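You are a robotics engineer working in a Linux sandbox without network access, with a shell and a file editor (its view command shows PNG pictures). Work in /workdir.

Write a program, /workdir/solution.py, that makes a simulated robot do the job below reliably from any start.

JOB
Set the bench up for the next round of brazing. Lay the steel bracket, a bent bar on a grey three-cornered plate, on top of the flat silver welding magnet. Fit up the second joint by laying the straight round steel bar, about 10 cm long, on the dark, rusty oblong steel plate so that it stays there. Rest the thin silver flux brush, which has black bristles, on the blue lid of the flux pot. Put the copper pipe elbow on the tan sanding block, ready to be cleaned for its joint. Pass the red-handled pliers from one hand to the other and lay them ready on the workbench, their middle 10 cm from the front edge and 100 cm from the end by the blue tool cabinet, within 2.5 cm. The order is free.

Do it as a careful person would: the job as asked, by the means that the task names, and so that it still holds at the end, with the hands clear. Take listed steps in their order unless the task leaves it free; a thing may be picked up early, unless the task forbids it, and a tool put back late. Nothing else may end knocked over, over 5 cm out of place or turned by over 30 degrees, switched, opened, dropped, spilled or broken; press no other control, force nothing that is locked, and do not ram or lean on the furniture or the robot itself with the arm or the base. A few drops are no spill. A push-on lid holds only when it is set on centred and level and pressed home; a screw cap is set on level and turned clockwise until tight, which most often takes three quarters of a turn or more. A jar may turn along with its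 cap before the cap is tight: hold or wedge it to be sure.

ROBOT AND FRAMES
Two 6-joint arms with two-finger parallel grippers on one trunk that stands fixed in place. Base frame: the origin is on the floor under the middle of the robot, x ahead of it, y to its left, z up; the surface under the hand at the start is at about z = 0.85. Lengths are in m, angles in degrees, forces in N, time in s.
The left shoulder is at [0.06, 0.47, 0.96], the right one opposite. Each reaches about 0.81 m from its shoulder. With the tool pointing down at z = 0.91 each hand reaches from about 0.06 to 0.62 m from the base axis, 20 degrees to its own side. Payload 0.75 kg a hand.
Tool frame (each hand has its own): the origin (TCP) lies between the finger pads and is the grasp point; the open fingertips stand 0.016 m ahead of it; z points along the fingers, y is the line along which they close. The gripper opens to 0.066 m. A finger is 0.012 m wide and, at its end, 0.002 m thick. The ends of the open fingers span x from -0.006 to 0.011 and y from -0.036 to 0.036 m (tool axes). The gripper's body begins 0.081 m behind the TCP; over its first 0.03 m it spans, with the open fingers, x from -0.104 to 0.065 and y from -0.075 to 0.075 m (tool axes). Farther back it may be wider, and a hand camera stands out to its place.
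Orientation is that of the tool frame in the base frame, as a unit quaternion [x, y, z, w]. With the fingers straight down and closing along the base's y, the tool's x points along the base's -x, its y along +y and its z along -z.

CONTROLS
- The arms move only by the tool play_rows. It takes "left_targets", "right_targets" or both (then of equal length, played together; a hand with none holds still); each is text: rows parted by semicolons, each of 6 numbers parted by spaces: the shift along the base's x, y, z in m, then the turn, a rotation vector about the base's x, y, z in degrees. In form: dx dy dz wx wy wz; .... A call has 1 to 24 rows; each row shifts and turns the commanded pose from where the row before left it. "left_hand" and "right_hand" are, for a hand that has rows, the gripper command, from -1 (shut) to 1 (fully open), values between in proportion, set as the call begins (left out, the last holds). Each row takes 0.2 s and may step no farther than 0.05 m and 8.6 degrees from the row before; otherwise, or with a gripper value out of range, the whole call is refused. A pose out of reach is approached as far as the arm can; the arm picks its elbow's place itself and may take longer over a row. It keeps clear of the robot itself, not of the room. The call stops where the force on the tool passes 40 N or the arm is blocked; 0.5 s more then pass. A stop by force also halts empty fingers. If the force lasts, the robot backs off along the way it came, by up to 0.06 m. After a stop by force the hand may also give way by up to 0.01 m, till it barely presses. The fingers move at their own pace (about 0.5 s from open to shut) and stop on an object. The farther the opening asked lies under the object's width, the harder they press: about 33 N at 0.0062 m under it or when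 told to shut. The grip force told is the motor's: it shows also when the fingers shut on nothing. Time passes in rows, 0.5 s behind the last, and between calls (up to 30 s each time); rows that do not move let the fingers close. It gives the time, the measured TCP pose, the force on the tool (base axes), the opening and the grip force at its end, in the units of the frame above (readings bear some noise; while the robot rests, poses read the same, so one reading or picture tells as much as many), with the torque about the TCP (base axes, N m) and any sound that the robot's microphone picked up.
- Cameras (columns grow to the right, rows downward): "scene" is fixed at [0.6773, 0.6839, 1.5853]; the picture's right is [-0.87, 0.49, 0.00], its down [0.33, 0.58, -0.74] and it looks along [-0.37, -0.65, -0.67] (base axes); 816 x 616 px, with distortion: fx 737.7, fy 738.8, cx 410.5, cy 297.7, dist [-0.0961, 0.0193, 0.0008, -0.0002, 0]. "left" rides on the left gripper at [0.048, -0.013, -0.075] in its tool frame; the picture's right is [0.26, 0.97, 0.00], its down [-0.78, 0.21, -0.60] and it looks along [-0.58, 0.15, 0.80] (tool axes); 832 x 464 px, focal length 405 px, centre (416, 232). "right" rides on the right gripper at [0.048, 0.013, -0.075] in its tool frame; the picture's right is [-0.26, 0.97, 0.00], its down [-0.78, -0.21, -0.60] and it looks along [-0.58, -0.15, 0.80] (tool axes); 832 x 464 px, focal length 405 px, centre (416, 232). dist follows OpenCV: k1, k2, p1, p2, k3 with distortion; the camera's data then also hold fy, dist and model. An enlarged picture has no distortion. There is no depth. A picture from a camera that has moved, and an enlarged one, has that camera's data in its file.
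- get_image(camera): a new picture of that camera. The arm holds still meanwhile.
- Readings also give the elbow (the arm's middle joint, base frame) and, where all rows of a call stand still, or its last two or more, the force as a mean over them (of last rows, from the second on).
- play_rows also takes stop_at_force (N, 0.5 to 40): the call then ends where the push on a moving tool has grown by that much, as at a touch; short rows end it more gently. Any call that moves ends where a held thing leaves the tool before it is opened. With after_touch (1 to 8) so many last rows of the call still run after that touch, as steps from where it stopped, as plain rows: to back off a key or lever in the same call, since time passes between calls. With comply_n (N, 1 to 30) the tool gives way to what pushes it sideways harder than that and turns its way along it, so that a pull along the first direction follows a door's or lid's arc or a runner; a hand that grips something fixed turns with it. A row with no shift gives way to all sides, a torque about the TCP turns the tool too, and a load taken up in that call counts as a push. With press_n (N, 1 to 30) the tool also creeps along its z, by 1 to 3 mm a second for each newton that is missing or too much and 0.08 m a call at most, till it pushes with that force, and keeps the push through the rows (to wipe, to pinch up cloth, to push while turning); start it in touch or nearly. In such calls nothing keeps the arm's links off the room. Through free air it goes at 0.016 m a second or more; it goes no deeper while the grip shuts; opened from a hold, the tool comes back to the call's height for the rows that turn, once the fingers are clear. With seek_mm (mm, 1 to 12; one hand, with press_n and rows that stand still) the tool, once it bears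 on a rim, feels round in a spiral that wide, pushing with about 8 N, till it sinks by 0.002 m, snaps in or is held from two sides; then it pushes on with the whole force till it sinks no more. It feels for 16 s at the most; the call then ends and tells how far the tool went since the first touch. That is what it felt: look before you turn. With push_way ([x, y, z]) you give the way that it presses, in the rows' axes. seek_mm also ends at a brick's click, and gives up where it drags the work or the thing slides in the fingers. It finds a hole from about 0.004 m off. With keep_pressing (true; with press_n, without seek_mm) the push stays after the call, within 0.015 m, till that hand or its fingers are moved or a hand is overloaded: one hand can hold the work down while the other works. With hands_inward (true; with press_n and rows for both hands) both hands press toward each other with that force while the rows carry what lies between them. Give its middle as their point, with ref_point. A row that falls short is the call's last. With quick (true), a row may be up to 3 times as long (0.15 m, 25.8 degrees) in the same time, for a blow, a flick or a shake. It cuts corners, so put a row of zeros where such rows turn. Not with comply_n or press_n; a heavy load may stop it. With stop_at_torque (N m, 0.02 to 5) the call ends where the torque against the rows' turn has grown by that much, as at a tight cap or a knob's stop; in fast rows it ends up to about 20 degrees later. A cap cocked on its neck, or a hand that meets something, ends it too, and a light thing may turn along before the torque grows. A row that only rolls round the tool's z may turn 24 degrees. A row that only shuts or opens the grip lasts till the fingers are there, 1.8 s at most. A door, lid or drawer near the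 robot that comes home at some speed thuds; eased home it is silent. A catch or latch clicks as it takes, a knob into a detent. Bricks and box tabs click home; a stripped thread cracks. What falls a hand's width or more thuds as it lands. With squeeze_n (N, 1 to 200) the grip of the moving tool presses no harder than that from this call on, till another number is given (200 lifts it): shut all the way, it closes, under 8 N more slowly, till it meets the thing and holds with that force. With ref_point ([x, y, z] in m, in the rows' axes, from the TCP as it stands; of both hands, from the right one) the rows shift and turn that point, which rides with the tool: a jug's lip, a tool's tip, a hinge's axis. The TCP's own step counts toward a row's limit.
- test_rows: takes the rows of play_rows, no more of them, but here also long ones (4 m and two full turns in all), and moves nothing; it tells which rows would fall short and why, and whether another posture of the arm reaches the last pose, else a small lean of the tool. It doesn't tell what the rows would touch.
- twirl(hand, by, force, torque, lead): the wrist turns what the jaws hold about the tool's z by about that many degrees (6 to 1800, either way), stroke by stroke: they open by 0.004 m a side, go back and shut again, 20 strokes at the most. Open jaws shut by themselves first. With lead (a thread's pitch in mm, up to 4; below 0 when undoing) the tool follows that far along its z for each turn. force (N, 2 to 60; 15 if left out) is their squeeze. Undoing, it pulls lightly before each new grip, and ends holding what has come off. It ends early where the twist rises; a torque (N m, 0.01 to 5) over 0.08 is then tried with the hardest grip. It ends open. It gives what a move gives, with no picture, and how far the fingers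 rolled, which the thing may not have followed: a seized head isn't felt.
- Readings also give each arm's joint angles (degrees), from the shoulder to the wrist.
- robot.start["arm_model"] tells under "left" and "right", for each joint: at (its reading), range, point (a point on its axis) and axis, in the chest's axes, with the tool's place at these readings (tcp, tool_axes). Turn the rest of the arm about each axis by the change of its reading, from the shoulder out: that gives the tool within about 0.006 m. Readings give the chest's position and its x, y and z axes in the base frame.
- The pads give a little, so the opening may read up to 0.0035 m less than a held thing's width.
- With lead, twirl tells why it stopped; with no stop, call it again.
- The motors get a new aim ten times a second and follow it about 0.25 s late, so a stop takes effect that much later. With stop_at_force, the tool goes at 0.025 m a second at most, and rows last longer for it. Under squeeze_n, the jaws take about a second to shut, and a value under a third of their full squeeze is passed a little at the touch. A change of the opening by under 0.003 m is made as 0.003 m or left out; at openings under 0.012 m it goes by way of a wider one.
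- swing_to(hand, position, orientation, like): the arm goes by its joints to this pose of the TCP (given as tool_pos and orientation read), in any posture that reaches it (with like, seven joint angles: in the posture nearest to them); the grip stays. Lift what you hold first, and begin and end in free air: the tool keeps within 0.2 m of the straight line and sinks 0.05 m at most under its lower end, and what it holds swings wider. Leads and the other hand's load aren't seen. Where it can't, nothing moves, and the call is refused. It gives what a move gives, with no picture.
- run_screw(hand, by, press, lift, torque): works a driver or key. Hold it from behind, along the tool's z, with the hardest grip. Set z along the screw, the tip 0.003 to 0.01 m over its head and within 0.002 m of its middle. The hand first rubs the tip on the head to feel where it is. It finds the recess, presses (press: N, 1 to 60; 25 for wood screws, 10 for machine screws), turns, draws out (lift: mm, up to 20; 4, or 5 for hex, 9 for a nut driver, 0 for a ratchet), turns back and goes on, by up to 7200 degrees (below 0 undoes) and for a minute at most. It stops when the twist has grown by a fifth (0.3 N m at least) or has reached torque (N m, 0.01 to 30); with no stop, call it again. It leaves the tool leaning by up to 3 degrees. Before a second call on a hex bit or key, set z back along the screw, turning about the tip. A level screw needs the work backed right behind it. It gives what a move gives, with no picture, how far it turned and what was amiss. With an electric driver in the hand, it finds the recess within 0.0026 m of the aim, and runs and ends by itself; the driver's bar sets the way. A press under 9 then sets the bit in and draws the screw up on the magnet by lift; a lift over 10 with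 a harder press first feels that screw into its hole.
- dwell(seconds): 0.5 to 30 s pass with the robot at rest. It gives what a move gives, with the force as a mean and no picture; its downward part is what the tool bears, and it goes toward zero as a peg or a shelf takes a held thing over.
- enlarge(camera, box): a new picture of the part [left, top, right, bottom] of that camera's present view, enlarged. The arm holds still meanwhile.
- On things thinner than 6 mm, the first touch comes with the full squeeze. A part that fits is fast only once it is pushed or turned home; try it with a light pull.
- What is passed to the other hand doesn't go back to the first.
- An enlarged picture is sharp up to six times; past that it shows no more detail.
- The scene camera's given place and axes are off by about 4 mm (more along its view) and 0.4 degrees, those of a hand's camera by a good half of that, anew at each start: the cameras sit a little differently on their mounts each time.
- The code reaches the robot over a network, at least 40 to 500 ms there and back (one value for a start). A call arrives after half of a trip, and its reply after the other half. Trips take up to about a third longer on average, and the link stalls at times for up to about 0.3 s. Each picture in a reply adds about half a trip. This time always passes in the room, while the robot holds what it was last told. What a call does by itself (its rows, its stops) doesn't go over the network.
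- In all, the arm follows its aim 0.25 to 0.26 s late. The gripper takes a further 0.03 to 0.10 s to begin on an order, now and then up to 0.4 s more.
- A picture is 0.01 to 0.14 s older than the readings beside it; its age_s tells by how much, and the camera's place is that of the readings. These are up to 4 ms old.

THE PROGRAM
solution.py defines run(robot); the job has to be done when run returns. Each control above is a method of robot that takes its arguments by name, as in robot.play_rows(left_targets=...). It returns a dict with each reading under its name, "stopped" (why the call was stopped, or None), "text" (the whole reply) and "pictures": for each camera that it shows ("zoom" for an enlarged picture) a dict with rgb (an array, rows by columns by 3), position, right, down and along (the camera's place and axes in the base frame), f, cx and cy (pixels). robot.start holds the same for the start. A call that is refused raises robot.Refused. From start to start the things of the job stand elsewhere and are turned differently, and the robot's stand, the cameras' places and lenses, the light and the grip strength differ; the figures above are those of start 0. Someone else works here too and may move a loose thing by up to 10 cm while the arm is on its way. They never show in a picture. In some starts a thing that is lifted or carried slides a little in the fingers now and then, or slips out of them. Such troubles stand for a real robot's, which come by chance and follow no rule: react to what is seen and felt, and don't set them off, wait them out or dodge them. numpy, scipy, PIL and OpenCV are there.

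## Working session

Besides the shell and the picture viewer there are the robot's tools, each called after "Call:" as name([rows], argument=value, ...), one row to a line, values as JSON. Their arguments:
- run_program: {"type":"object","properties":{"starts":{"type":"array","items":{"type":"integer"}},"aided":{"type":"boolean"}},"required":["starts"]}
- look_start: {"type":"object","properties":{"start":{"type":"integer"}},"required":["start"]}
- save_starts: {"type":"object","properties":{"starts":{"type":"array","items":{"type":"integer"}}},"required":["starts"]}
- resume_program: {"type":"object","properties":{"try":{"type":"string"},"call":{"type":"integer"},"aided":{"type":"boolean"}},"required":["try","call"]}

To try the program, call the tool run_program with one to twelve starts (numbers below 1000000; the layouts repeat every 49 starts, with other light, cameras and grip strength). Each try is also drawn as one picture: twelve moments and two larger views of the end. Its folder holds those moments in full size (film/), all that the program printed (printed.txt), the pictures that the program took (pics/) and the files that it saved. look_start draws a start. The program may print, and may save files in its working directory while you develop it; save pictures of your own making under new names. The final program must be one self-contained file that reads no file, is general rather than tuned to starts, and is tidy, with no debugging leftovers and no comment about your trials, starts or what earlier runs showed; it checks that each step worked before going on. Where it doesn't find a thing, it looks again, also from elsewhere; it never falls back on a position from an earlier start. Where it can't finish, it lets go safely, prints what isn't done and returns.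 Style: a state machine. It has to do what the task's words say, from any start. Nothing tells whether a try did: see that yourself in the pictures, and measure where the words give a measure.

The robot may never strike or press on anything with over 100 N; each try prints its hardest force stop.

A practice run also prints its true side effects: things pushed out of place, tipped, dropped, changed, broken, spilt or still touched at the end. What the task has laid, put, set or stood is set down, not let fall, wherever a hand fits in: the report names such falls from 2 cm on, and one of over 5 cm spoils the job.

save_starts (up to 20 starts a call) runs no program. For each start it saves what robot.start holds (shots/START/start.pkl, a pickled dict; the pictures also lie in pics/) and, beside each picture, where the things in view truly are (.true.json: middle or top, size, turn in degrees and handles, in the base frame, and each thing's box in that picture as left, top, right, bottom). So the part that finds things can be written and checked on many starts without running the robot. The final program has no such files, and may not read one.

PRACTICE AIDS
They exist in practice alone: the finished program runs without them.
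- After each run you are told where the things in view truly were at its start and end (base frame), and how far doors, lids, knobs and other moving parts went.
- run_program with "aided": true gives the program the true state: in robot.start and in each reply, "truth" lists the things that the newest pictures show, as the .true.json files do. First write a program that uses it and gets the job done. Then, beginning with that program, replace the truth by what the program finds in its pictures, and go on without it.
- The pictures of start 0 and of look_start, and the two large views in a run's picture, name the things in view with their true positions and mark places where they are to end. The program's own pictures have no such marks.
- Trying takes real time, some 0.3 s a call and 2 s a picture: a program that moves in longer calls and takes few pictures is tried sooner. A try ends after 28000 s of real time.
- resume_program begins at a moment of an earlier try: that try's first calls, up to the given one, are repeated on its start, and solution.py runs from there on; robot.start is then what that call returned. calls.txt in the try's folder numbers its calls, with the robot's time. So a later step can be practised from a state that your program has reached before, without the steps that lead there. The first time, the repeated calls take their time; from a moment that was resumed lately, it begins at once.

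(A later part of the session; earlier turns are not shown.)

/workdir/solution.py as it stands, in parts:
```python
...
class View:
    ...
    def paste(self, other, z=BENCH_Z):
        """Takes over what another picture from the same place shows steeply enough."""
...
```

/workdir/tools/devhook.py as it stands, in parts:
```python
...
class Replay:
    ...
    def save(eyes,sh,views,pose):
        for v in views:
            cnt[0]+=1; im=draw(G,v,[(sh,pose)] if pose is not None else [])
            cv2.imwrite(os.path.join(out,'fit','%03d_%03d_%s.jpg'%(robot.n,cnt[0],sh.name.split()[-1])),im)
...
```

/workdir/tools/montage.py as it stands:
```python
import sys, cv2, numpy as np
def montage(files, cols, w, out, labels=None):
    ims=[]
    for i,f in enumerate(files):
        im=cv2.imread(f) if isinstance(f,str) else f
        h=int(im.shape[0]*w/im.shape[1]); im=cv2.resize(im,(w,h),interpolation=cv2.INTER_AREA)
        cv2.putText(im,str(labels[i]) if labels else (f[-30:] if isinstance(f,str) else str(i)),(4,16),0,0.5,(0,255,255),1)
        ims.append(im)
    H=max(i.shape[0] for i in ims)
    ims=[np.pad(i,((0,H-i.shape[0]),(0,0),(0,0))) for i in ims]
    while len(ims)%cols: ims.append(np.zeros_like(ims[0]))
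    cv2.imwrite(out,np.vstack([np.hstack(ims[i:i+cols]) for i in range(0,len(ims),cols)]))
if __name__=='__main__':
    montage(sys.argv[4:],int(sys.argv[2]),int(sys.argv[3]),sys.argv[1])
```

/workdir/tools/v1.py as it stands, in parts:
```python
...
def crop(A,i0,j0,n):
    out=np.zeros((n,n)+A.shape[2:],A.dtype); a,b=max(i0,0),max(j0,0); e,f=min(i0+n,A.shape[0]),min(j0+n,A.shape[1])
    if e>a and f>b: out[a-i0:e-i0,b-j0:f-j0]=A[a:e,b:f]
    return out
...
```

View /workdir/view/m150.png

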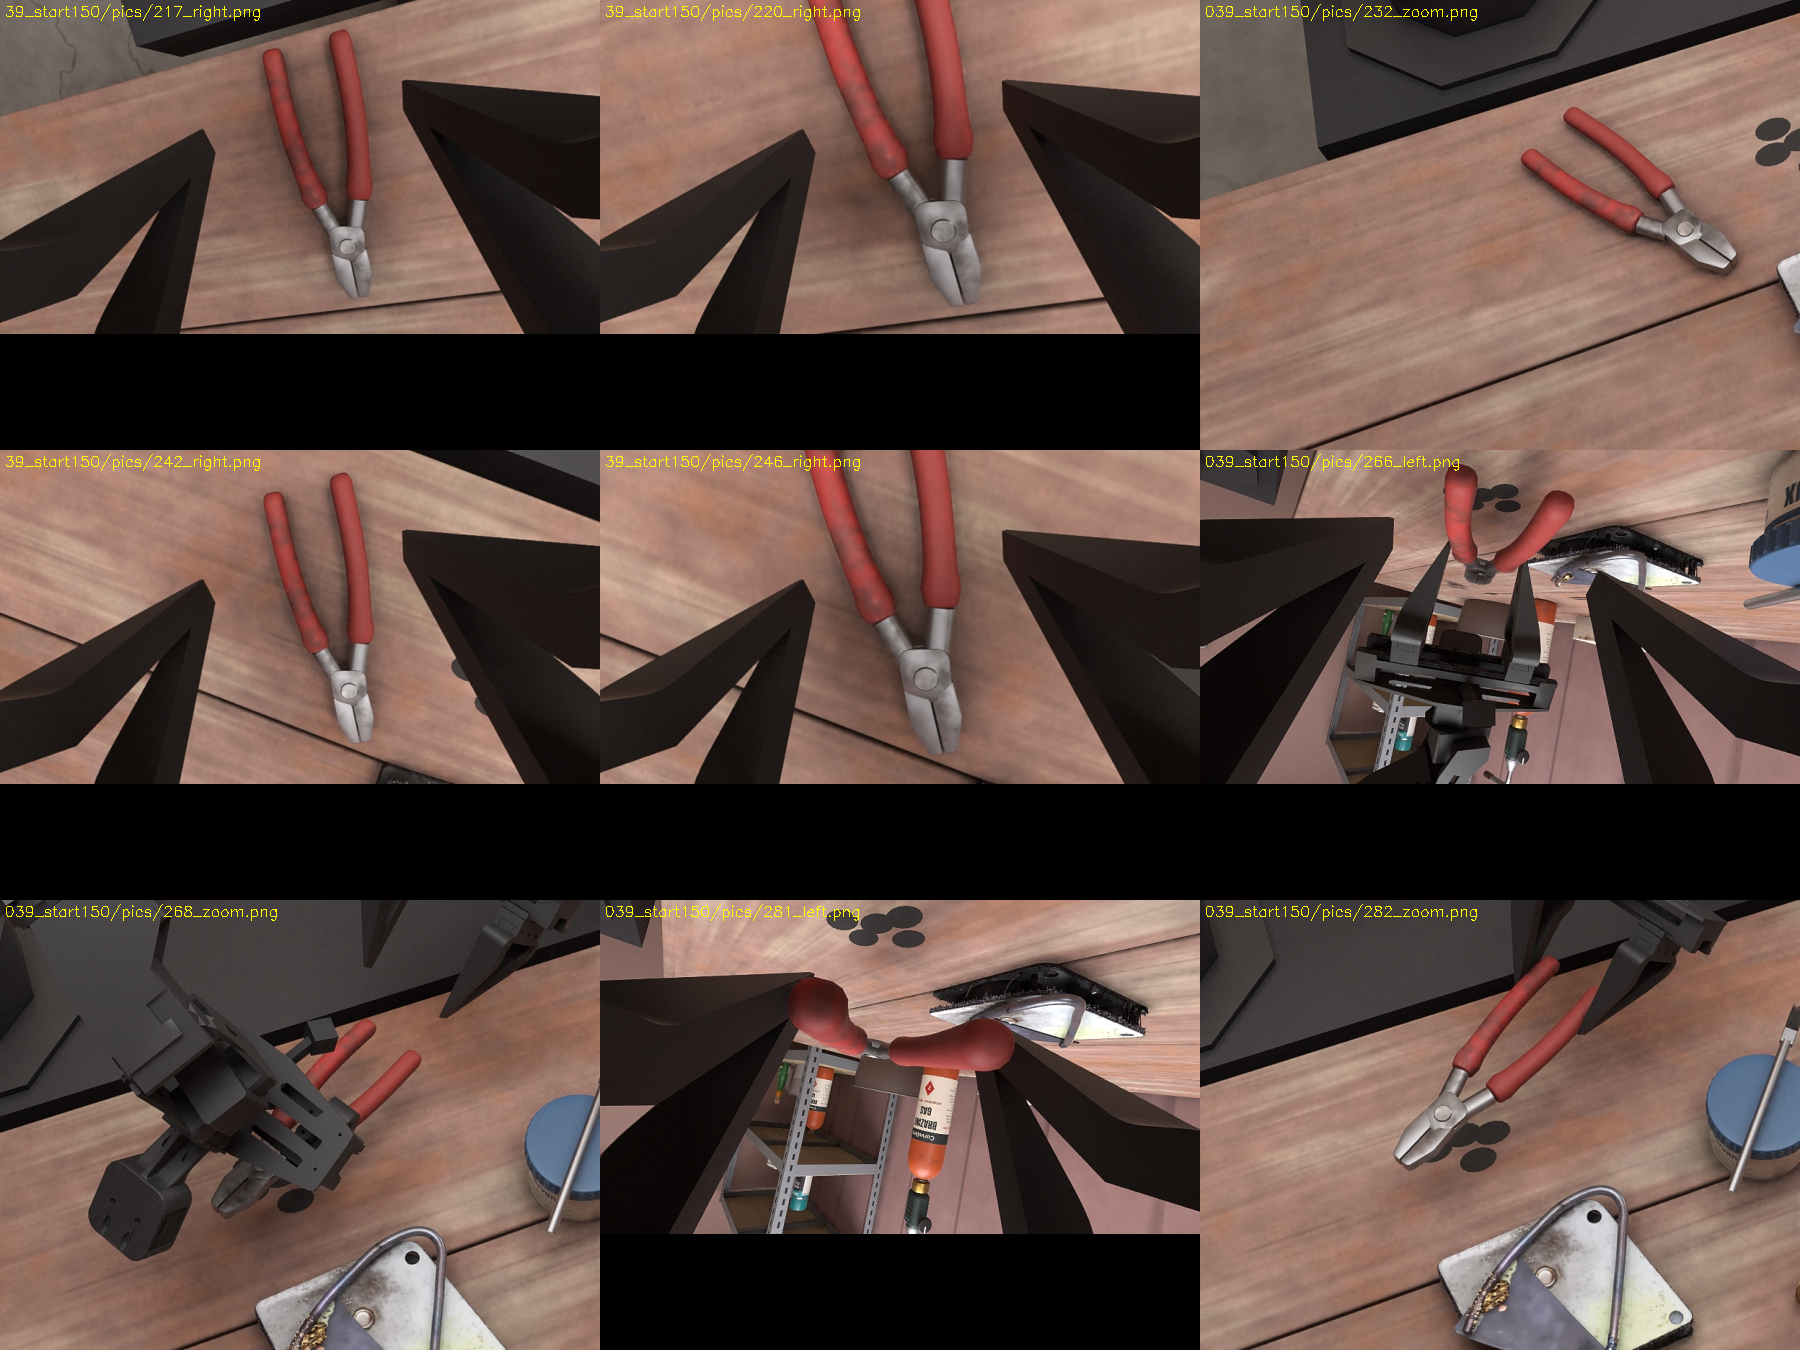

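Call:
run_program(starts=[152,153,154,155,156,157,164,173,1000,54321])

```text
start 152: the program ran to its end; ended at 370 s after 254 calls; force stops 0; side effects: none; picture: runs/040_start152/film.png
truly, at the start (base frame, m): brazed steel bracket middle [0.266, -0.101, 0.855], turned -123.0 degrees; welding magnet top top [0.44, -0.088, 0.871], turned -120.0 degrees; round steel bar middle [0.376, 0.179, 0.853], turned -22.0 degrees; rusty steel plate middle [0.432, 0.319, 0.851], turned 86.0 degrees; flux brush middle [0.255, 0.057, 0.854], turned -34.0 degrees; flux pot lid middle [0.38, 0.072, 0.893], turned -90.0 degrees; copper elbow middle [0.522, 0.215, 0.862], turned -52.0 degrees; sanding block middle [0.492, 0.046, 0.865], turned -165.0 degrees; pliers middle [0.455, -0.313, 0.858], turned 0.0 degrees; workbench top top [0.6, -0.1, 0.85], turned -90.0 degrees; flux pot middle [0.38, 0.072, 0.873], turned -90.0 degrees; welding magnet middle [0.444, -0.091, 0.861], turned -90.0 degrees; short bar offcut middle [0.595, 0.137, 0.853], turned -28.0 degrees; steel strip middle [0.617, 0.262, 0.915], turned -96.0 degrees; steel strip middle [0.615, 0.357, 0.915], turned -85.0 degrees; fire brick middle [0.64, 0.312, 0.882], turned -86.0 degrees
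truly, at the end (base frame, m): brazed steel bracket middle [0.426, -0.09, 0.876], turned -105.0 degrees; welding magnet top top [0.44, -0.088, 0.871], turned -120.0 degrees; round steel bar middle [0.431, 0.315, 0.856], turned -54.0 degrees; rusty steel plate middle [0.432, 0.319, 0.851], turned 86.0 degrees; flux brush middle [0.381, 0.07, 0.903], turned -63.0 degrees; flux pot lid middle [0.38, 0.072, 0.893], turned -90.0 degrees; copper elbow middle [0.497, 0.045, 0.892], turned -46.0 degrees; sanding block middle [0.492, 0.046, 0.865], turned -165.0 degrees; pliers middle [0.295, -0.211, 0.858], turned -81.0 degrees; workbench top top [0.6, -0.1, 0.85], turned -90.0 degrees; flux pot middle [0.38, 0.072, 0.873], turned -90.0 degrees; welding magnet middle [0.444, -0.091, 0.861], turned -90.0 degrees
truly, parts that move: gas knob turns from 0 (shut) to 180 (open) degrees: 0 at the start, 0 to 0 on the way, 0 at the end
The bench is set up.

start 153: the program ran to its end; ended at 957 s after 513 calls; force stops 0; side effects: none; picture: runs/040_start153/film.png
truly, at the start (base frame, m): brazed steel bracket middle [0.347, -0.048, 0.855], turned -37.0 degrees; welding magnet top top [0.62, -0.01, 0.871], turned -120.0 degrees; round steel bar middle [0.375, 0.255, 0.853], turned 164.0 degrees; rusty steel plate middle [0.431, 0.371, 0.851], turned -6.0 degrees; flux brush middle [0.466, 0.18, 0.854], turned -75.0 degrees; flux pot lid middle [0.56, 0.15, 0.893], turned -90.0 degrees; copper elbow middle [0.662, 0.328, 0.862], turned 98.0 degrees; sanding block middle [0.69, 0.15, 0.865], turned 0.0 degrees; pliers middle [0.701, -0.154, 0.858], turned 0.0 degrees; workbench top top [0.65, 0.05, 0.85], turned -90.0 degrees; welding magnet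 middle [0.624, -0.013, 0.861], turned -90.0 degrees; flux pot middle [0.56, 0.15, 0.873], turned -90.0 degrees
truly, at the end (base frame, m): brazed steel bracket middle [0.611, -0.02, 0.876], turned -145.0 degrees; welding magnet top top [0.62, -0.01, 0.871], turned -120.0 degrees; round steel bar middle [0.428, 0.37, 0.856], turned 144.0 degrees; rusty steel plate middle [0.431, 0.371, 0.851], turned -6.0 degrees; flux brush middle [0.561, 0.138, 0.903], turned -67.0 degrees; flux pot lid middle [0.561, 0.147, 0.893], turned -89.0 degrees; copper elbow middle [0.695, 0.15, 0.892], turned -38.0 degrees; sanding block middle [0.69, 0.15, 0.865], turned 0.0 degrees; pliers middle [0.354, -0.057, 0.858], turned 68.0 degrees; workbench top top [0.65, 0.05, 0.85], turned -90.0 degrees; vice screw bar middle [0.185, -0.67, 0.896], turned to 0.0 degrees (shut 0.0, open 200.0); vice jaw middle [0.259, -0.67, 0.92], slid to 0.0 (shut 0.0, open 0.08)
truly, parts that move: vice screw bar turns from 0 (shut) to 200 (open) degrees: 0 at the start, 0 to 0 on the way, 0 at the end; vice jaw slides from 0 (shut) to 80 (open) mm: 0 at the start, 0 to 0 on the way, 0 at the end; gas knob turns from 0 (shut) to 180 (open) degrees: 0 at the start, 0 to 0 on the way, 0 at the end; igniter button slides from 0 (shut) to 6 (open) mm: -0 at the start, -0 to -0 on the way, -0 at the end
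deliver: the left arm stopped: stopped in row 3 (left hand): the held thing left the tool; the commanded pose is now the measured one
deliver: the left arm stopped: stopped in row 1 (left hand): the held thing left the tool; the commanded pose is now the measured one
measure_bench: no clear way for the left hand
lift: the right arm stopped: stopped in row 8 (right hand): the held thing left the tool; the commanded pose is now the measured one
hand_over: the pliers has shifted in the right hand
hand_over: the right arm stopped: stopped in row 6 (right hand): the held thing left the tool; the commanded pose is now the measured one
The bench is set up.

start 154: the program ran to its end; ended at 477 s after 268 calls; force stops 0; side effects: none; picture: runs/040_start154/film.png
truly, at the start (base frame, m): brazed steel bracket middle [0.307, -0.148, 0.855], turned -81.0 degrees; welding magnet top top [0.44, -0.061, 0.871], turned -120.0 degrees; round steel bar middle [0.353, 0.366, 0.853], turned -137.0 degrees; rusty steel plate middle [0.42, 0.257, 0.851], turned 173.0 degrees; flux brush middle [0.25, 0.119, 0.854], turned -90.0 degrees; flux pot lid middle [0.38, 0.099, 0.893], turned -90.0 degrees; copper elbow middle [0.533, 0.241, 0.862], turned 170.0 degrees; sanding block middle [0.484, 0.078, 0.865], turned -96.0 degrees; pliers middle [0.453, -0.35, 0.858], turned 0.0 degrees; workbench top top [0.6, -0.1, 0.85], turned -90.0 degrees; flux pot middle [0.38, 0.099, 0.873], turned -90.0 degrees; welding magnet middle [0.444, -0.064, 0.861], turned -90.0 degrees; steel strip middle [0.617, 0.289, 0.915], turned -96.0 degrees; short bar offcut middle [0.595, 0.164, 0.853], turned -28.0 degrees; steel strip middle [0.615, 0.384, 0.915], turned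 -85.0 degrees; fire brick middle [0.64, 0.339, 0.882], turned -86.0 degrees
truly, at the end (base frame, m): brazed steel bracket middle [0.438, -0.065, 0.876], turned -86.0 degrees; welding magnet top top [0.44, -0.061, 0.871], turned -120.0 degrees; round steel bar middle [0.42, 0.258, 0.856], turned -147.0 degrees; rusty steel plate middle [0.42, 0.257, 0.851], turned 173.0 degrees; flux brush middle [0.381, 0.094, 0.903], turned -87.0 degrees; flux pot lid middle [0.381, 0.098, 0.893], turned -90.0 degrees; copper elbow middle [0.488, 0.071, 0.893], turned 51.0 degrees; sanding block middle [0.485, 0.077, 0.865], turned -96.0 degrees; pliers middle [0.296, -0.203, 0.858], turned -49.0 degrees; workbench top top [0.6, -0.1, 0.85], turned -90.0 degrees; flux pot middle [0.381, 0.098, 0.873], turned -90.0 degrees; welding magnet middle [0.444, -0.064, 0.861], turned -90.0 degrees
truly, parts that move: gas knob turns from 0 (shut) to 180 (open) degrees: 0 at the start, 0 to 0 on the way, 0 at the end
pick: the pliers is not where it was
The bench is set up.

start 155: the program ran to its end; ended at 425 s after 256 calls; force stops 0; side effects: none; picture: runs/040_start155/film.png
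truly, at the start (base frame, m): brazed steel bracket middle [0.257, -0.071, 0.855], turned -71.0 degrees; welding magnet top top [0.539, -0.06, 0.871], turned -120.0 degrees; round steel bar middle [0.269, 0.313, 0.853], turned 82.0 degrees; rusty steel plate middle [0.451, 0.29, 0.851], turned -170.0 degrees; flux brush middle [0.238, 0.097, 0.854], turned 61.0 degrees; flux pot lid middle [0.479, 0.1, 0.893], turned -90.0 degrees; copper elbow middle [0.625, 0.185, 0.862], turned 55.0 degrees; sanding block middle [0.609, 0.1, 0.865], turned 0.0 degrees; pliers middle [0.627, -0.196, 0.858], turned 0.0 degrees; workbench top top [0.6, 0.0, 0.85], turned -90.0 degrees; flux pot middle [0.479, 0.1, 0.873], turned -90.0 degrees; welding magnet middle [0.543, -0.063, 0.861], turned -90.0 degrees
truly, at the end (base frame, m): brazed steel bracket middle [0.525, -0.067, 0.876], turned -106.0 degrees; welding magnet top top [0.539, -0.06, 0.871], turned -120.0 degrees; round steel bar middle [0.453, 0.289, 0.856], turned 50.0 degrees; rusty steel plate middle [0.451, 0.29, 0.851], turned -170.0 degrees; flux brush middle [0.479, 0.108, 0.903], turned 87.0 degrees; flux pot lid middle [0.48, 0.099, 0.893], turned -90.0 degrees; copper elbow middle [0.614, 0.094, 0.892], turned 76.0 degrees; sanding block middle [0.61, 0.099, 0.865], turned 0.0 degrees; pliers middle [0.305, -0.104, 0.858], turned 58.0 degrees; workbench top top [0.6, 0.0, 0.85], turned -90.0 degrees; flux pot middle [0.48, 0.099, 0.873], turned -90.0 degrees
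truly, parts that move: gas knob turns from 0 (shut) to 180 (open) degrees: 0 at the start, 0 to 0 on the way, 0 at the end
The bench is set up.

start 156: the program ran to its end; ended at 379 s after 243 calls; force stops 0; side effects: none; picture: runs/040_start156/film.png
truly, at the start (base frame, m): brazed steel bracket middle [0.322, -0.197, 0.855], turned -60.0 degrees; welding magnet top top [0.49, -0.19, 0.871], turned -120.0 degrees; round steel bar middle [0.375, 0.195, 0.853], turned 0.0 degrees; rusty steel plate middle [0.406, 0.097, 0.851], turned 108.0 degrees; flux brush middle [0.331, 0.003, 0.854], turned 97.0 degrees; flux pot lid middle [0.43, -0.03, 0.893], turned -90.0 degrees; copper elbow middle [0.535, 0.115, 0.862], turned 43.0 degrees; sanding block middle [0.532, -0.021, 0.865], turned 56.0 degrees; pliers middle [0.489, -0.478, 0.858], turned 0.0 degrees; workbench top top [0.65, -0.1, 0.85], turned -90.0 degrees; welding magnet middle [0.494, -0.193, 0.861], turned -90.0 degrees; flux pot middle [0.43, -0.03, 0.873], turned -90.0 degrees; gas knob middle [0.708, -0.463, 1.18], turned to 0.0 degrees (shut 0.0, open 180.0); steel strip middle [0.667, 0.16, 0.915], turned -96.0 degrees; short bar offcut middle [0.645, 0.035, 0.853], turned -28.0 degrees; gas cylinder middle [0.72, -0.5, 0.988], turned 18.0 degrees
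truly, at the end (base frame, m): brazed steel bracket middle [0.491, -0.19, 0.876], turned -65.0 degrees; welding magnet top top [0.49, -0.19, 0.871], turned -120.0 degrees; round steel bar middle [0.407, 0.099, 0.856], turned -32.0 degrees; rusty steel plate middle [0.406, 0.097, 0.851], turned 108.0 degrees; flux brush middle [0.431, -0.024, 0.903], turned 66.0 degrees; flux pot lid middle [0.431, -0.027, 0.893], turned -90.0 degrees; copper elbow middle [0.535, -0.024, 0.892], turned 42.0 degrees; sanding block middle [0.533, -0.022, 0.865], turned 56.0 degrees; pliers middle [0.349, -0.205, 0.858], turned -62.0 degrees; workbench top top [0.65, -0.1, 0.85], turned -90.0 degrees; welding magnet middle [0.494, -0.193, 0.861], turned -90.0 degrees; flux pot middle [0.431, -0.027, 0.873], turned -90.0 degrees
truly, parts that move: gas knob turns from 0 (shut) to 180 (open) degrees: 0 at the start, 0 to 0 on the way, 0 at the end; vice jaw slides from 0 (shut) to 80 (open) mm: 0 at the start, 0 to 0 on the way, 0 at the end
The bench is set up.

start 157: the program ran to its end; ended at 617 s after 281 calls; force stops 0; side effects: none; picture: runs/040_start157/film.png
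truly, at the start (base frame, m): brazed steel bracket middle [0.436, -0.109, 0.855], turned 115.0 degrees; welding magnet top top [0.593, -0.06, 0.871], turned -120.0 degrees; round steel bar middle [0.416, 0.424, 0.853], turned 112.0 degrees; rusty steel plate middle [0.452, 0.235, 0.851], turned -70.0 degrees; flux brush middle [0.373, 0.07, 0.854], turned 156.0 degrees; flux pot lid middle [0.533, 0.1, 0.893], turned -90.0 degrees; copper elbow middle [0.574, 0.201, 0.862], turned -8.0 degrees; sanding block middle [0.663, 0.1, 0.865], turned 0.0 degrees; pliers middle [0.647, -0.252, 0.858], turned 0.0 degrees; workbench top top [0.6, 0.0, 0.85], turned -90.0 degrees; flux pot middle [0.533, 0.1, 0.873], turned -90.0 degrees; welding magnet middle [0.597, -0.063, 0.861], turned -90.0 degrees; steel strip middle [0.77, 0.29, 0.915], turned -96.0 degrees; short bar offcut middle [0.748, 0.165, 0.853], turned -28.0 degrees; gas knob middle [0.658, -0.363, 1.18], turned to 0.0 degrees (shut 0.0, open 180.0); wire brush middle [0.57, 0.6, 0.87], turned 5.0 degrees
truly, at the end (base frame, m): brazed steel bracket middle [0.588, -0.055, 0.876], turned -155.0 degrees; welding magnet top top [0.593, -0.06, 0.871], turned -120.0 degrees; round steel bar middle [0.449, 0.233, 0.856], turned 140.0 degrees; rusty steel plate middle [0.452, 0.235, 0.851], turned -70.0 degrees; flux brush middle [0.533, 0.105, 0.903], turned 142.0 degrees; flux pot lid middle [0.535, 0.099, 0.893], turned -90.0 degrees; copper elbow middle [0.667, 0.097, 0.893], turned -37.0 degrees; sanding block middle [0.663, 0.1, 0.865], turned 0.0 degrees; pliers middle [0.303, -0.097, 0.858], turned 71.0 degrees; workbench top top [0.6, 0.0, 0.85], turned -90.0 degrees
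truly, parts that move: gas knob turns from 0 (shut) to 180 (open) degrees: 0 at the start, 0 to 0 on the way, 0 at the end
The bench is set up.

start 164: the program ran to its end; ended at 488 s after 292 calls; force stops 0; side effects: none; picture: runs/040_start164/film.png
truly, at the start (base frame, m): brazed steel bracket middle [0.356, -0.134, 0.855], turned -157.0 degrees; welding magnet top top [0.579, -0.06, 0.871], turned -120.0 degrees; round steel bar middle [0.474, 0.323, 0.853], turned 55.0 degrees; rusty steel plate middle [0.573, 0.345, 0.851], turned -137.0 degrees; flux brush middle [0.313, 0.05, 0.854], turned -98.0 degrees; flux pot lid middle [0.519, 0.1, 0.893], turned -90.0 degrees; copper elbow middle [0.609, 0.208, 0.862], turned 143.0 degrees; sanding block middle [0.649, 0.1, 0.865], turned 0.0 degrees; pliers middle [0.513, -0.349, 0.858], turned 0.0 degrees; workbench top top [0.6, 0.0, 0.85], turned -90.0 degrees; welding magnet middle [0.583, -0.063, 0.861], turned -90.0 degrees; flux pot middle [0.519, 0.1, 0.873], turned -90.0 degrees; gas knob middle [0.658, -0.363, 1.18], turned to 0.0 degrees (shut 0.0, open 180.0)
truly, at the end (base frame, m): brazed steel bracket middle [0.578, -0.06, 0.876], turned -145.0 degrees; welding magnet top top [0.579, -0.06, 0.871], turned -120.0 degrees; round steel bar middle [0.573, 0.344, 0.856], turned 74.0 degrees; rusty steel plate middle [0.573, 0.345, 0.851], turned -137.0 degrees; flux brush middle [0.521, 0.097, 0.903], turned -74.0 degrees; flux pot lid middle [0.521, 0.099, 0.893], turned -90.0 degrees; copper elbow middle [0.65, 0.103, 0.893], turned 138.0 degrees; sanding block middle [0.649, 0.1, 0.865], turned 0.0 degrees; pliers middle [0.302, -0.094, 0.858], turned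 159.0 degrees; workbench top top [0.6, 0.0, 0.85], turned -90.0 degrees
truly, parts that move: gas knob turns from 0 (shut) to 180 (open) degrees: 0 at the start, 0 to 0 on the way, 0 at the end
lift: the right arm stopped: stopped in row 15 (right hand): the held thing left the tool; the commanded pose is now the measured one
The bench is set up.

start 173: the program ran to its end; ended at 719 s after 397 calls; force stops 0; side effects: copper elbow tipped; picture: runs/040_start173/film.png
truly, at the start (base frame, m): brazed steel bracket middle [0.308, -0.273, 0.855], turned -22.0 degrees; welding magnet top top [0.491, -0.16, 0.871], turned -120.0 degrees; round steel bar middle [0.291, 0.281, 0.853], turned -87.0 degrees; rusty steel plate middle [0.337, 0.134, 0.851], turned -17.0 degrees; flux brush middle [0.277, 0.03, 0.854], turned 23.0 degrees; flux pot lid middle [0.431, 0.0, 0.893], turned -90.0 degrees; copper elbow middle [0.487, 0.212, 0.862], turned -62.0 degrees; sanding block middle [0.547, -0.007, 0.865], turned -50.0 degrees; pliers middle [0.552, -0.384, 0.858], turned 0.0 degrees; workbench top top [0.6, -0.1, 0.85], turned -90.0 degrees; flux pot middle [0.431, 0.0, 0.873], turned -90.0 degrees; welding magnet middle [0.495, -0.163, 0.861], turned -90.0 degrees; steel strip middle [0.668, 0.19, 0.915], turned -96.0 degrees; short bar offcut middle [0.646, 0.065, 0.853], turned -28.0 degrees
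truly, at the end (base frame, m): brazed steel bracket middle [0.489, -0.163, 0.876], turned -76.0 degrees; welding magnet top top [0.491, -0.16, 0.871], turned -120.0 degrees; round steel bar middle [0.341, 0.136, 0.856], turned -57.0 degrees; rusty steel plate middle [0.337, 0.134, 0.851], turned -17.0 degrees; flux brush middle [0.436, 0.007, 0.903], turned 45.0 degrees; flux pot lid middle [0.432, 0.001, 0.893], turned -90.0 degrees; copper elbow middle [0.564, -0.009, 0.893], turned 150.0 degrees; sanding block middle [0.548, -0.009, 0.865], turned -50.0 degrees; pliers middle [0.305, -0.205, 0.858], turned -50.0 degrees; workbench top top [0.6, -0.1, 0.85], turned -90.0 degrees; welding magnet middle [0.495, -0.163, 0.861], turned -90.0 degrees; flux pot middle [0.432, 0.001, 0.873], turned -90.0 degrees
truly, parts that move: gas knob turns from 0 (shut) to 180 (open) degrees: 0 at the start, 0 to 0 on the way, 0 at the end
pick: the round bar is not where it was
deliver: the left arm stopped: stopped in row 3 (left hand): the held thing left the tool; the commanded pose is now the measured one
approach: the copper elbow is not where it was
approach: the copper elbow is not where it was
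approach: the copper elbow is not where it was
The bench is set up.

start 1000: the program ran to its end; ended at 638 s after 322 calls; force stops 0; side effects: none; picture: runs/040_start1000/film.png
truly, at the start (base frame, m): brazed steel bracket middle [0.255, -0.232, 0.855], turned 166.0 degrees; welding magnet top top [0.44, -0.224, 0.871], turned -120.0 degrees; round steel bar middle [0.26, 0.161, 0.853], turned 128.0 degrees; rusty steel plate middle [0.352, 0.125, 0.851], turned 92.0 degrees; flux brush middle [0.305, -0.071, 0.854], turned -86.0 degrees; flux pot lid middle [0.38, -0.064, 0.893], turned -90.0 degrees; copper elbow middle [0.482, 0.134, 0.862], turned -40.0 degrees; sanding block middle [0.551, -0.102, 0.865], turned -11.0 degrees; pliers middle [0.521, -0.454, 0.858], turned 0.0 degrees; workbench top top [0.6, -0.1, 0.85], turned -90.0 degrees; flux pot middle [0.38, -0.064, 0.873], turned -90.0 degrees; welding magnet middle [0.444, -0.227, 0.861], turned -90.0 degrees; steel strip middle [0.617, 0.126, 0.915], turned -96.0 degrees; short bar offcut middle [0.595, 0.001, 0.853], turned -28.0 degrees; steel strip middle [0.615, 0.221, 0.915], turned -85.0 degrees; fire brick middle [0.64, 0.176, 0.882], turned -86.0 degrees
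truly, at the end (base frame, m): brazed steel bracket middle [0.439, -0.216, 0.876], turned 134.0 degrees; welding magnet top top [0.44, -0.224, 0.871], turned -120.0 degrees; round steel bar middle [0.348, 0.122, 0.856], turned 122.0 degrees; rusty steel plate middle [0.352, 0.125, 0.851], turned 92.0 degrees; flux brush middle [0.379, -0.07, 0.903], turned -87.0 degrees; flux pot lid middle [0.381, -0.066, 0.893], turned -90.0 degrees; copper elbow middle [0.554, -0.102, 0.892], turned -2.0 degrees; sanding block middle [0.554, -0.102, 0.865], turned -11.0 degrees; pliers middle [0.301, -0.205, 0.858], turned -50.0 degrees; workbench top top [0.6, -0.1, 0.85], turned -90.0 degrees; welding magnet middle [0.444, -0.227, 0.861], turned -90.0 degrees; flux pot middle [0.381, -0.066, 0.873], turned -90.0 degrees
truly, parts that move: gas knob turns from 0 (shut) to 180 (open) degrees: 0 at the start, 0 to 0 on the way, 0 at the end; vice jaw slides from 0 (shut) to 80 (open) mm: 0 at the start, 0 to 0 on the way, 0 at the end
The bench is set up.

start 54321: the program ran to its end; ended at 406 s after 238 calls; force stops 0; side effects: none; picture: runs/040_start54321/film.png
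truly, at the start (base frame, m): brazed steel bracket middle [0.286, -0.176, 0.855], turned -55.0 degrees; welding magnet top top [0.44, -0.201, 0.871], turned -120.0 degrees; round steel bar middle [0.325, 0.15, 0.853], turned -74.0 degrees; rusty steel plate middle [0.409, 0.211, 0.851], turned 15.0 degrees; flux brush middle [0.251, -0.005, 0.854], turned 79.0 degrees; flux pot lid middle [0.38, -0.041, 0.893], turned -90.0 degrees; copper elbow middle [0.515, 0.109, 0.862], turned -63.0 degrees; sanding block middle [0.488, -0.042, 0.865], turned 62.0 degrees; pliers middle [0.447, -0.479, 0.858], turned 0.0 degrees; workbench top top [0.6, -0.1, 0.85], turned -90.0 degrees; flux pot middle [0.38, -0.041, 0.873], turned -90.0 degrees; welding magnet middle [0.444, -0.204, 0.861], turned -90.0 degrees; steel strip middle [0.617, 0.149, 0.915], turned -96.0 degrees; short bar offcut middle [0.595, 0.024, 0.853], turned -28.0 degrees; steel strip middle [0.615, 0.244, 0.915], turned -85.0 degrees; fire brick middle [0.64, 0.199, 0.882], turned -86.0 degrees
truly, at the end (base frame, m): brazed steel bracket middle [0.448, -0.203, 0.876], turned 15.0 degrees; welding magnet top top [0.44, -0.201, 0.871], turned -120.0 degrees; round steel bar middle [0.408, 0.209, 0.856], turned -26.0 degrees; rusty steel plate middle [0.409, 0.211, 0.851], turned 15.0 degrees; flux brush middle [0.38, -0.036, 0.903], turned 83.0 degrees; flux pot lid middle [0.38, -0.04, 0.893], turned -90.0 degrees; copper elbow middle [0.487, -0.047, 0.893], turned -68.0 degrees; sanding block middle [0.489, -0.044, 0.865], turned 62.0 degrees; pliers middle [0.301, -0.209, 0.858], turned -50.0 degrees; workbench top top [0.6, -0.1, 0.85], turned -90.0 degrees; welding magnet middle [0.444, -0.204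, 0.861], turned -90.0 degrees; flux pot middle [0.38, -0.04, 0.873], turned -90.0 degrees
truly, parts that move: gas knob turns from 0 (shut) to 180 (open) degrees: 0 at the start, 0 to 0 on the way, 0 at the end; vice jaw slides from 0 (shut) to 80 (open) mm: 0 at the start, 0 to 0 on the way, 0 at the end
The bench is set up.
```

```bash
cd /workdir; ls runs/040_start173/pics | grep -v json | tr '\n' ' '
```

```text
000_left.png 000_right.png 000_scene.png 006_scene.png 007_zoom.png 008_zoom.png 009_zoom.png 010_zoom.png 011_zoom.png 012_zoom.png 014_zoom.png 015_zoom.png 018_left.png 020_left.png 023_right.png 025_right.png 031_right.png 035_right.png 052_right.png 053_zoom.png 072_right.png 074_zoom.png 075_scene.png 078_left.png 082_left.png 086_scene.png 087_scene.png 088_zoom.png 089_zoom.png 090_zoom.png 091_zoom.png 092_zoom.png 093_zoom.png 094_zoom.png 098_left.png 101_left.png 115_left.png 116_zoom.png 130_left.png 132_zoom.png 133_scene.png 136_left.png 141_left.png 159_scene.png 160_scene.png 161_zoom.png 162_zoom.png 163_zoom.png 164_zoom.png 165_zoom.png 166_zoom.png 167_zoom.png 172_left.png 175_scene.png 176_scene.png 177_zoom.png 178_zoom.png 179_zoom.png 180_zoom.png 181_zoom.png 182_zoom.png 183_zoom.png 185_left.png 189_left.png 192_left.png 194_left.png 196_left.png 198_left.png 201_left.png 207_right.png 210_right.png 225_right.png 226_zoom.png 241_right.png 243_zoom.png 244_scene.png 247_left.png 250_scene.png 251_scene.png 252_zoom.png 253_zoom.png 254_zoom.png 255_zoom.png 256_zoom.png 257_zoom.png 258_zoom.png 262_right.png 265_right.png 279_right.png 280_zoom.png 293_right.png 295_zoom.png 296_scene.png 297_scene.png 298_zoom.png 299_zoom.png 300_zoom.png 301_zoom.png 302_zoom.png 303_zoom.png 304_zoom.png 307_right.png 310_right.png 326_left.png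 327_right.png 328_zoom.png 340_left.png 341_zoom.png 355_left.png 358_zoom.png 359_scene.png 360_scene.png 361_zoom.png 362_zoom.png 363_zoom.png 364_zoom.png 365_zoom.png 366_zoom.png 367_zoom.png 369_left.png 372_left.png 376_left.png 379_scene.png 380_scene.png 381_zoom.png 382_zoom.png 383_zoom.png 384_zoom.png 385_zoom.png 386_zoom.png 387_zoom.png 390_left.png 393_left.png 398_left.png 412_left.png 413_zoom.png 431_left.png 433_zoom.png 434_scene.png 
```

View /workdir/runs/040_start173/film.png

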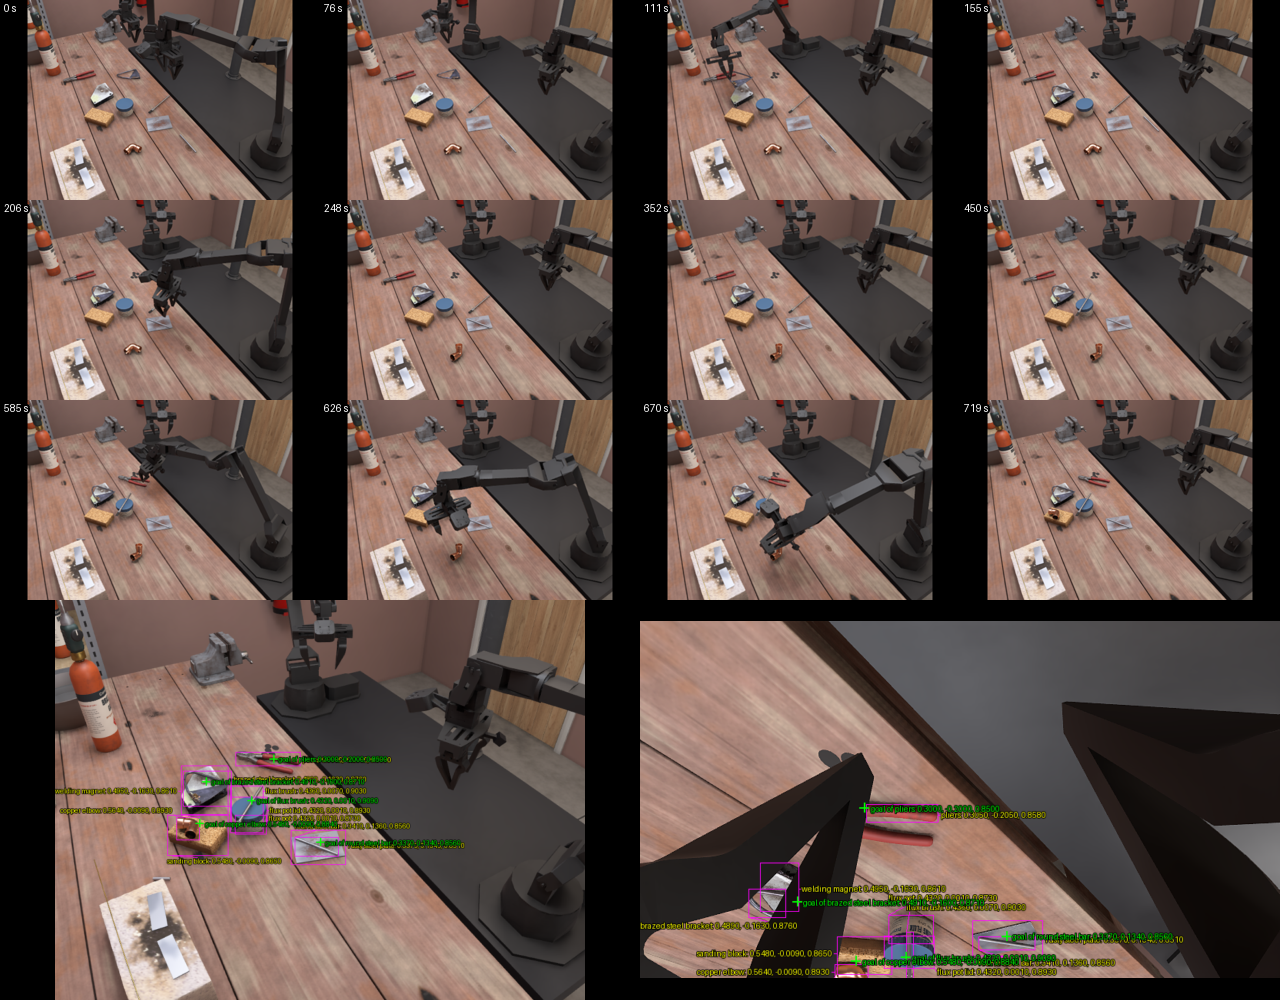

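```bash
cd /workdir; P=runs/040_start173/pics; python3 tools/montage.py view/m173.png 3 520 $P/141_left.png $P/172_left.png $P/247_left.png $P/369_left.png $P/393_left.png $P/398_left.png $P/412_left.png $P/431_left.png $P/433_zoom.png
```

```text
(no output)
```

View /workdir/view/m173.png

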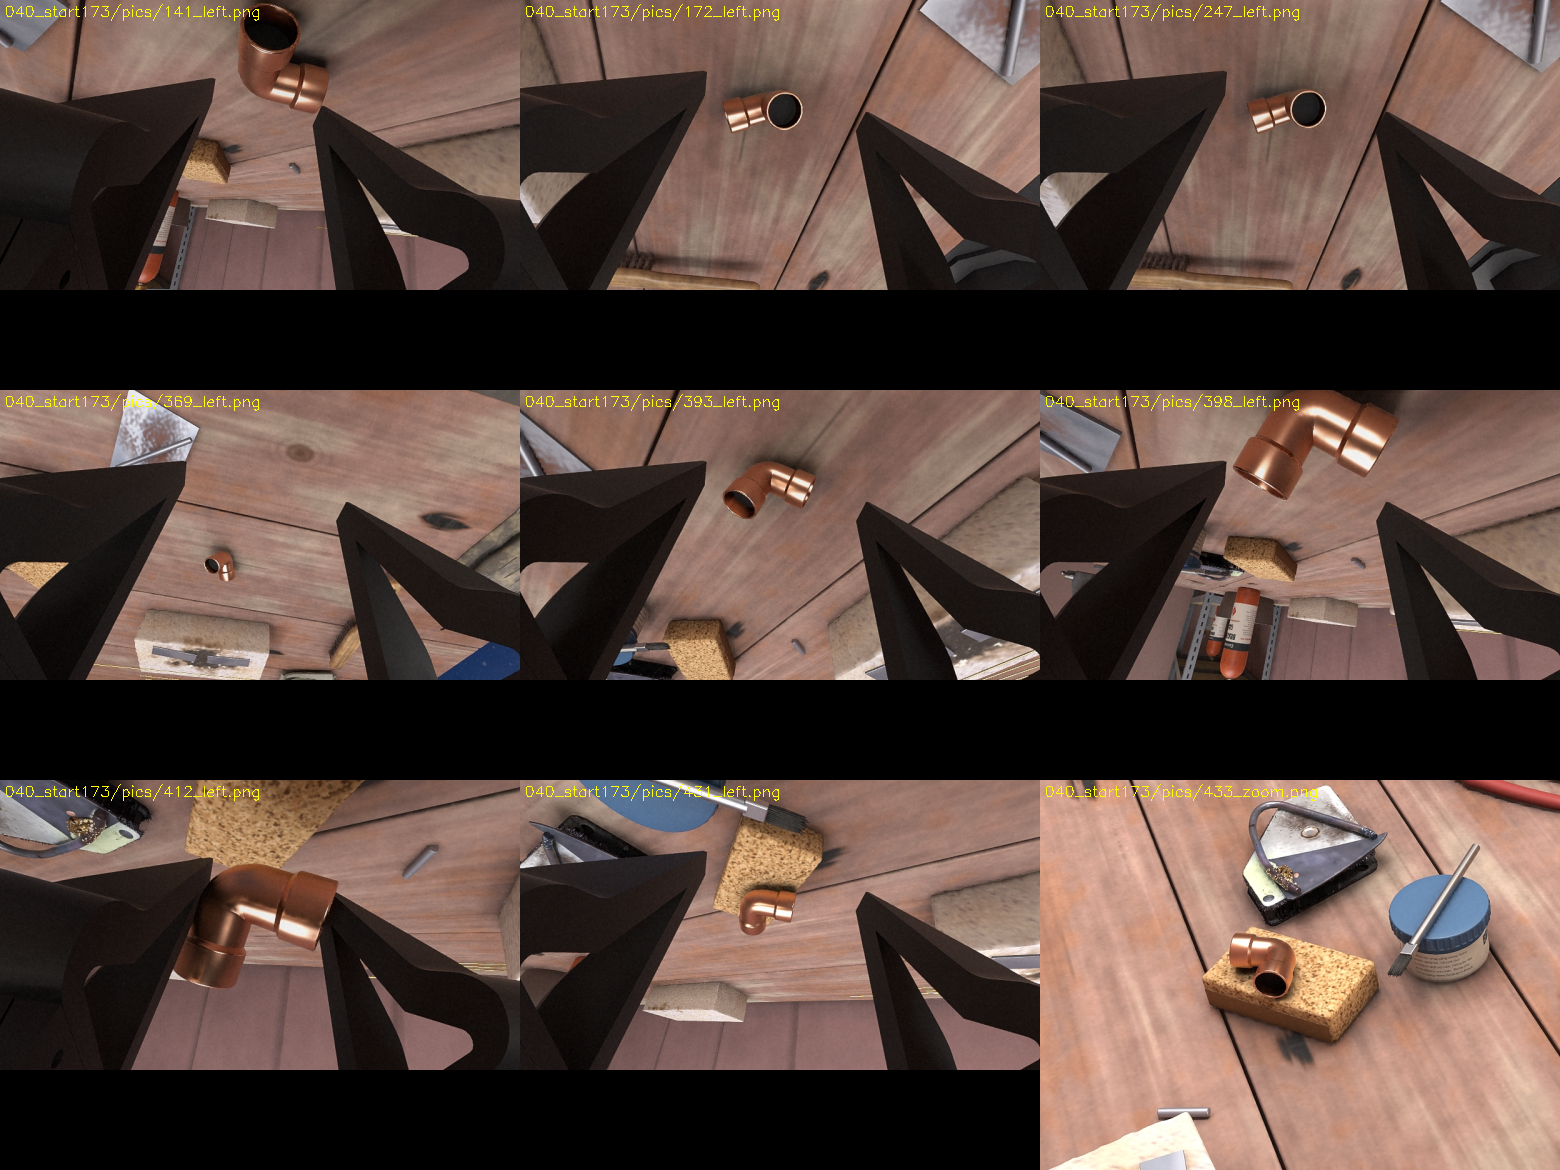

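```bash
cd /workdir; python3 - <<'E'
from PIL import Image
import glob
S=(152,153,154,155,156,157,164,1000,54321)
W=Image.new('RGB',(530*3,1200))
for i,s in enumerate(S):
    W.paste(Image.open(f'runs/040_start{s}/film.png').crop((55,600,585,1000)),(530*(i%3),400*(i//3)))
W.save('view/ends040.png')
E
ls runs/040_start153/pics | grep -v "json\|scene" | tail -32 | tr '\n' ' '; cmp solution.py runs/040_start153/solution.py && cmp solution.py runs/038_start132/solution.py && echo same; grep -c "held thing left" runs/03[89]_*/printed.txt runs/040_*/printed.txt | grep -v ":0"
```

```text
386_zoom.png 387_zoom.png 388_zoom.png 389_zoom.png 390_zoom.png 395_right.png 400_right.png 424_left.png 425_right.png 426_zoom.png 447_zoom.png 451_right.png 456_right.png 476_zoom.png 478_zoom.png 479_zoom.png 480_zoom.png 481_zoom.png 482_zoom.png 483_zoom.png 484_zoom.png 485_zoom.png 489_right.png 494_right.png 516_left.png 517_right.png 518_zoom.png 528_left.png 529_zoom.png 546_left.png 549_zoom.png 551_zoom.png same
runs/038_start139/printed.txt:1
runs/038_start141/printed.txt:1
runs/039_start142/printed.txt:1
runs/039_start146/printed.txt:1
runs/039_start148/printed.txt:2
runs/039_start150/printed.txt:2
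runs/039_start151/printed.txt:1
runs/040_start153/printed.txt:4
runs/040_start164/printed.txt:1
runs/040_start173/printed.txt:1
```

View /workdir/view/ends040.png

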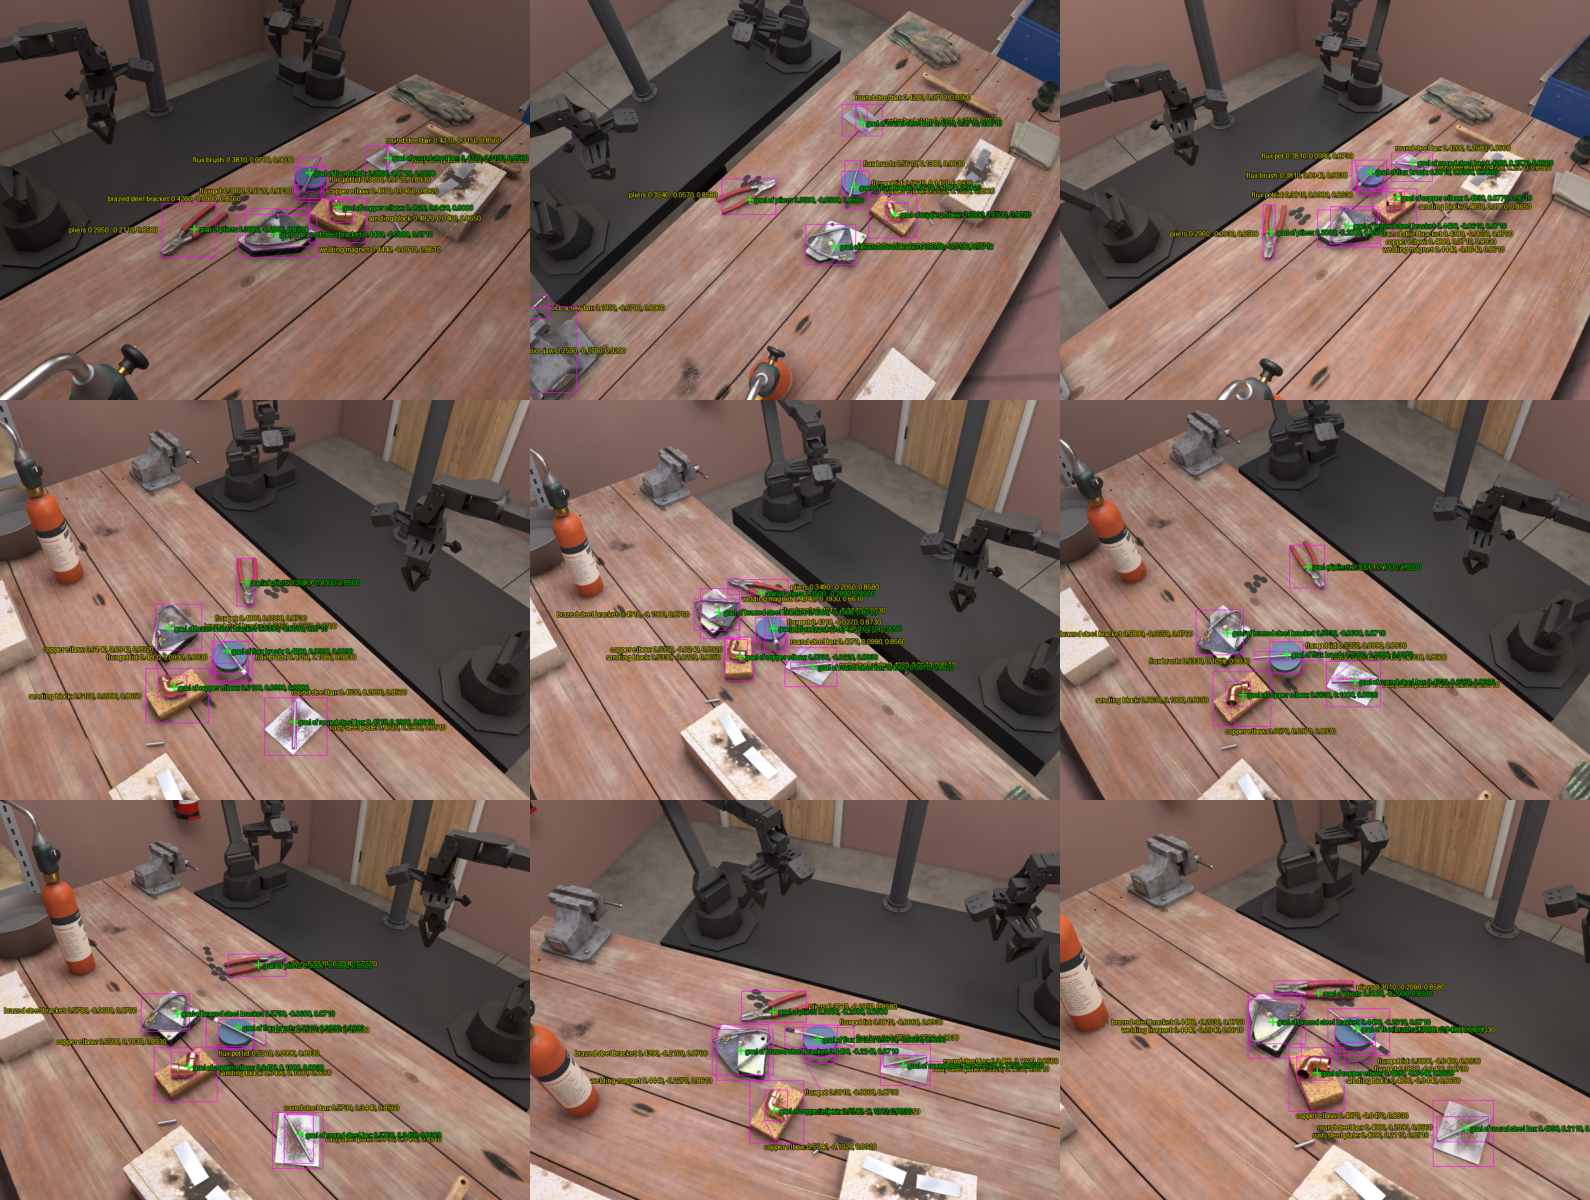

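```bash
cd /workdir; P=runs/040_start153/pics; Q=runs/039_start142/pics; python3 tools/montage.py view/m153.png 4 400 $P/518_zoom.png $P/529_zoom.png $Q/335_zoom.png $Q/349_zoom.png; grep -n -i "devhook\|open(\|pickle\|truth\|start [0-9]\|trial\|debug" solution.py; awk 'length>120' solution.py | wc -l; tail -4 solution.py
```

```text
0


def run(robot):
    Job(robot).run()
```

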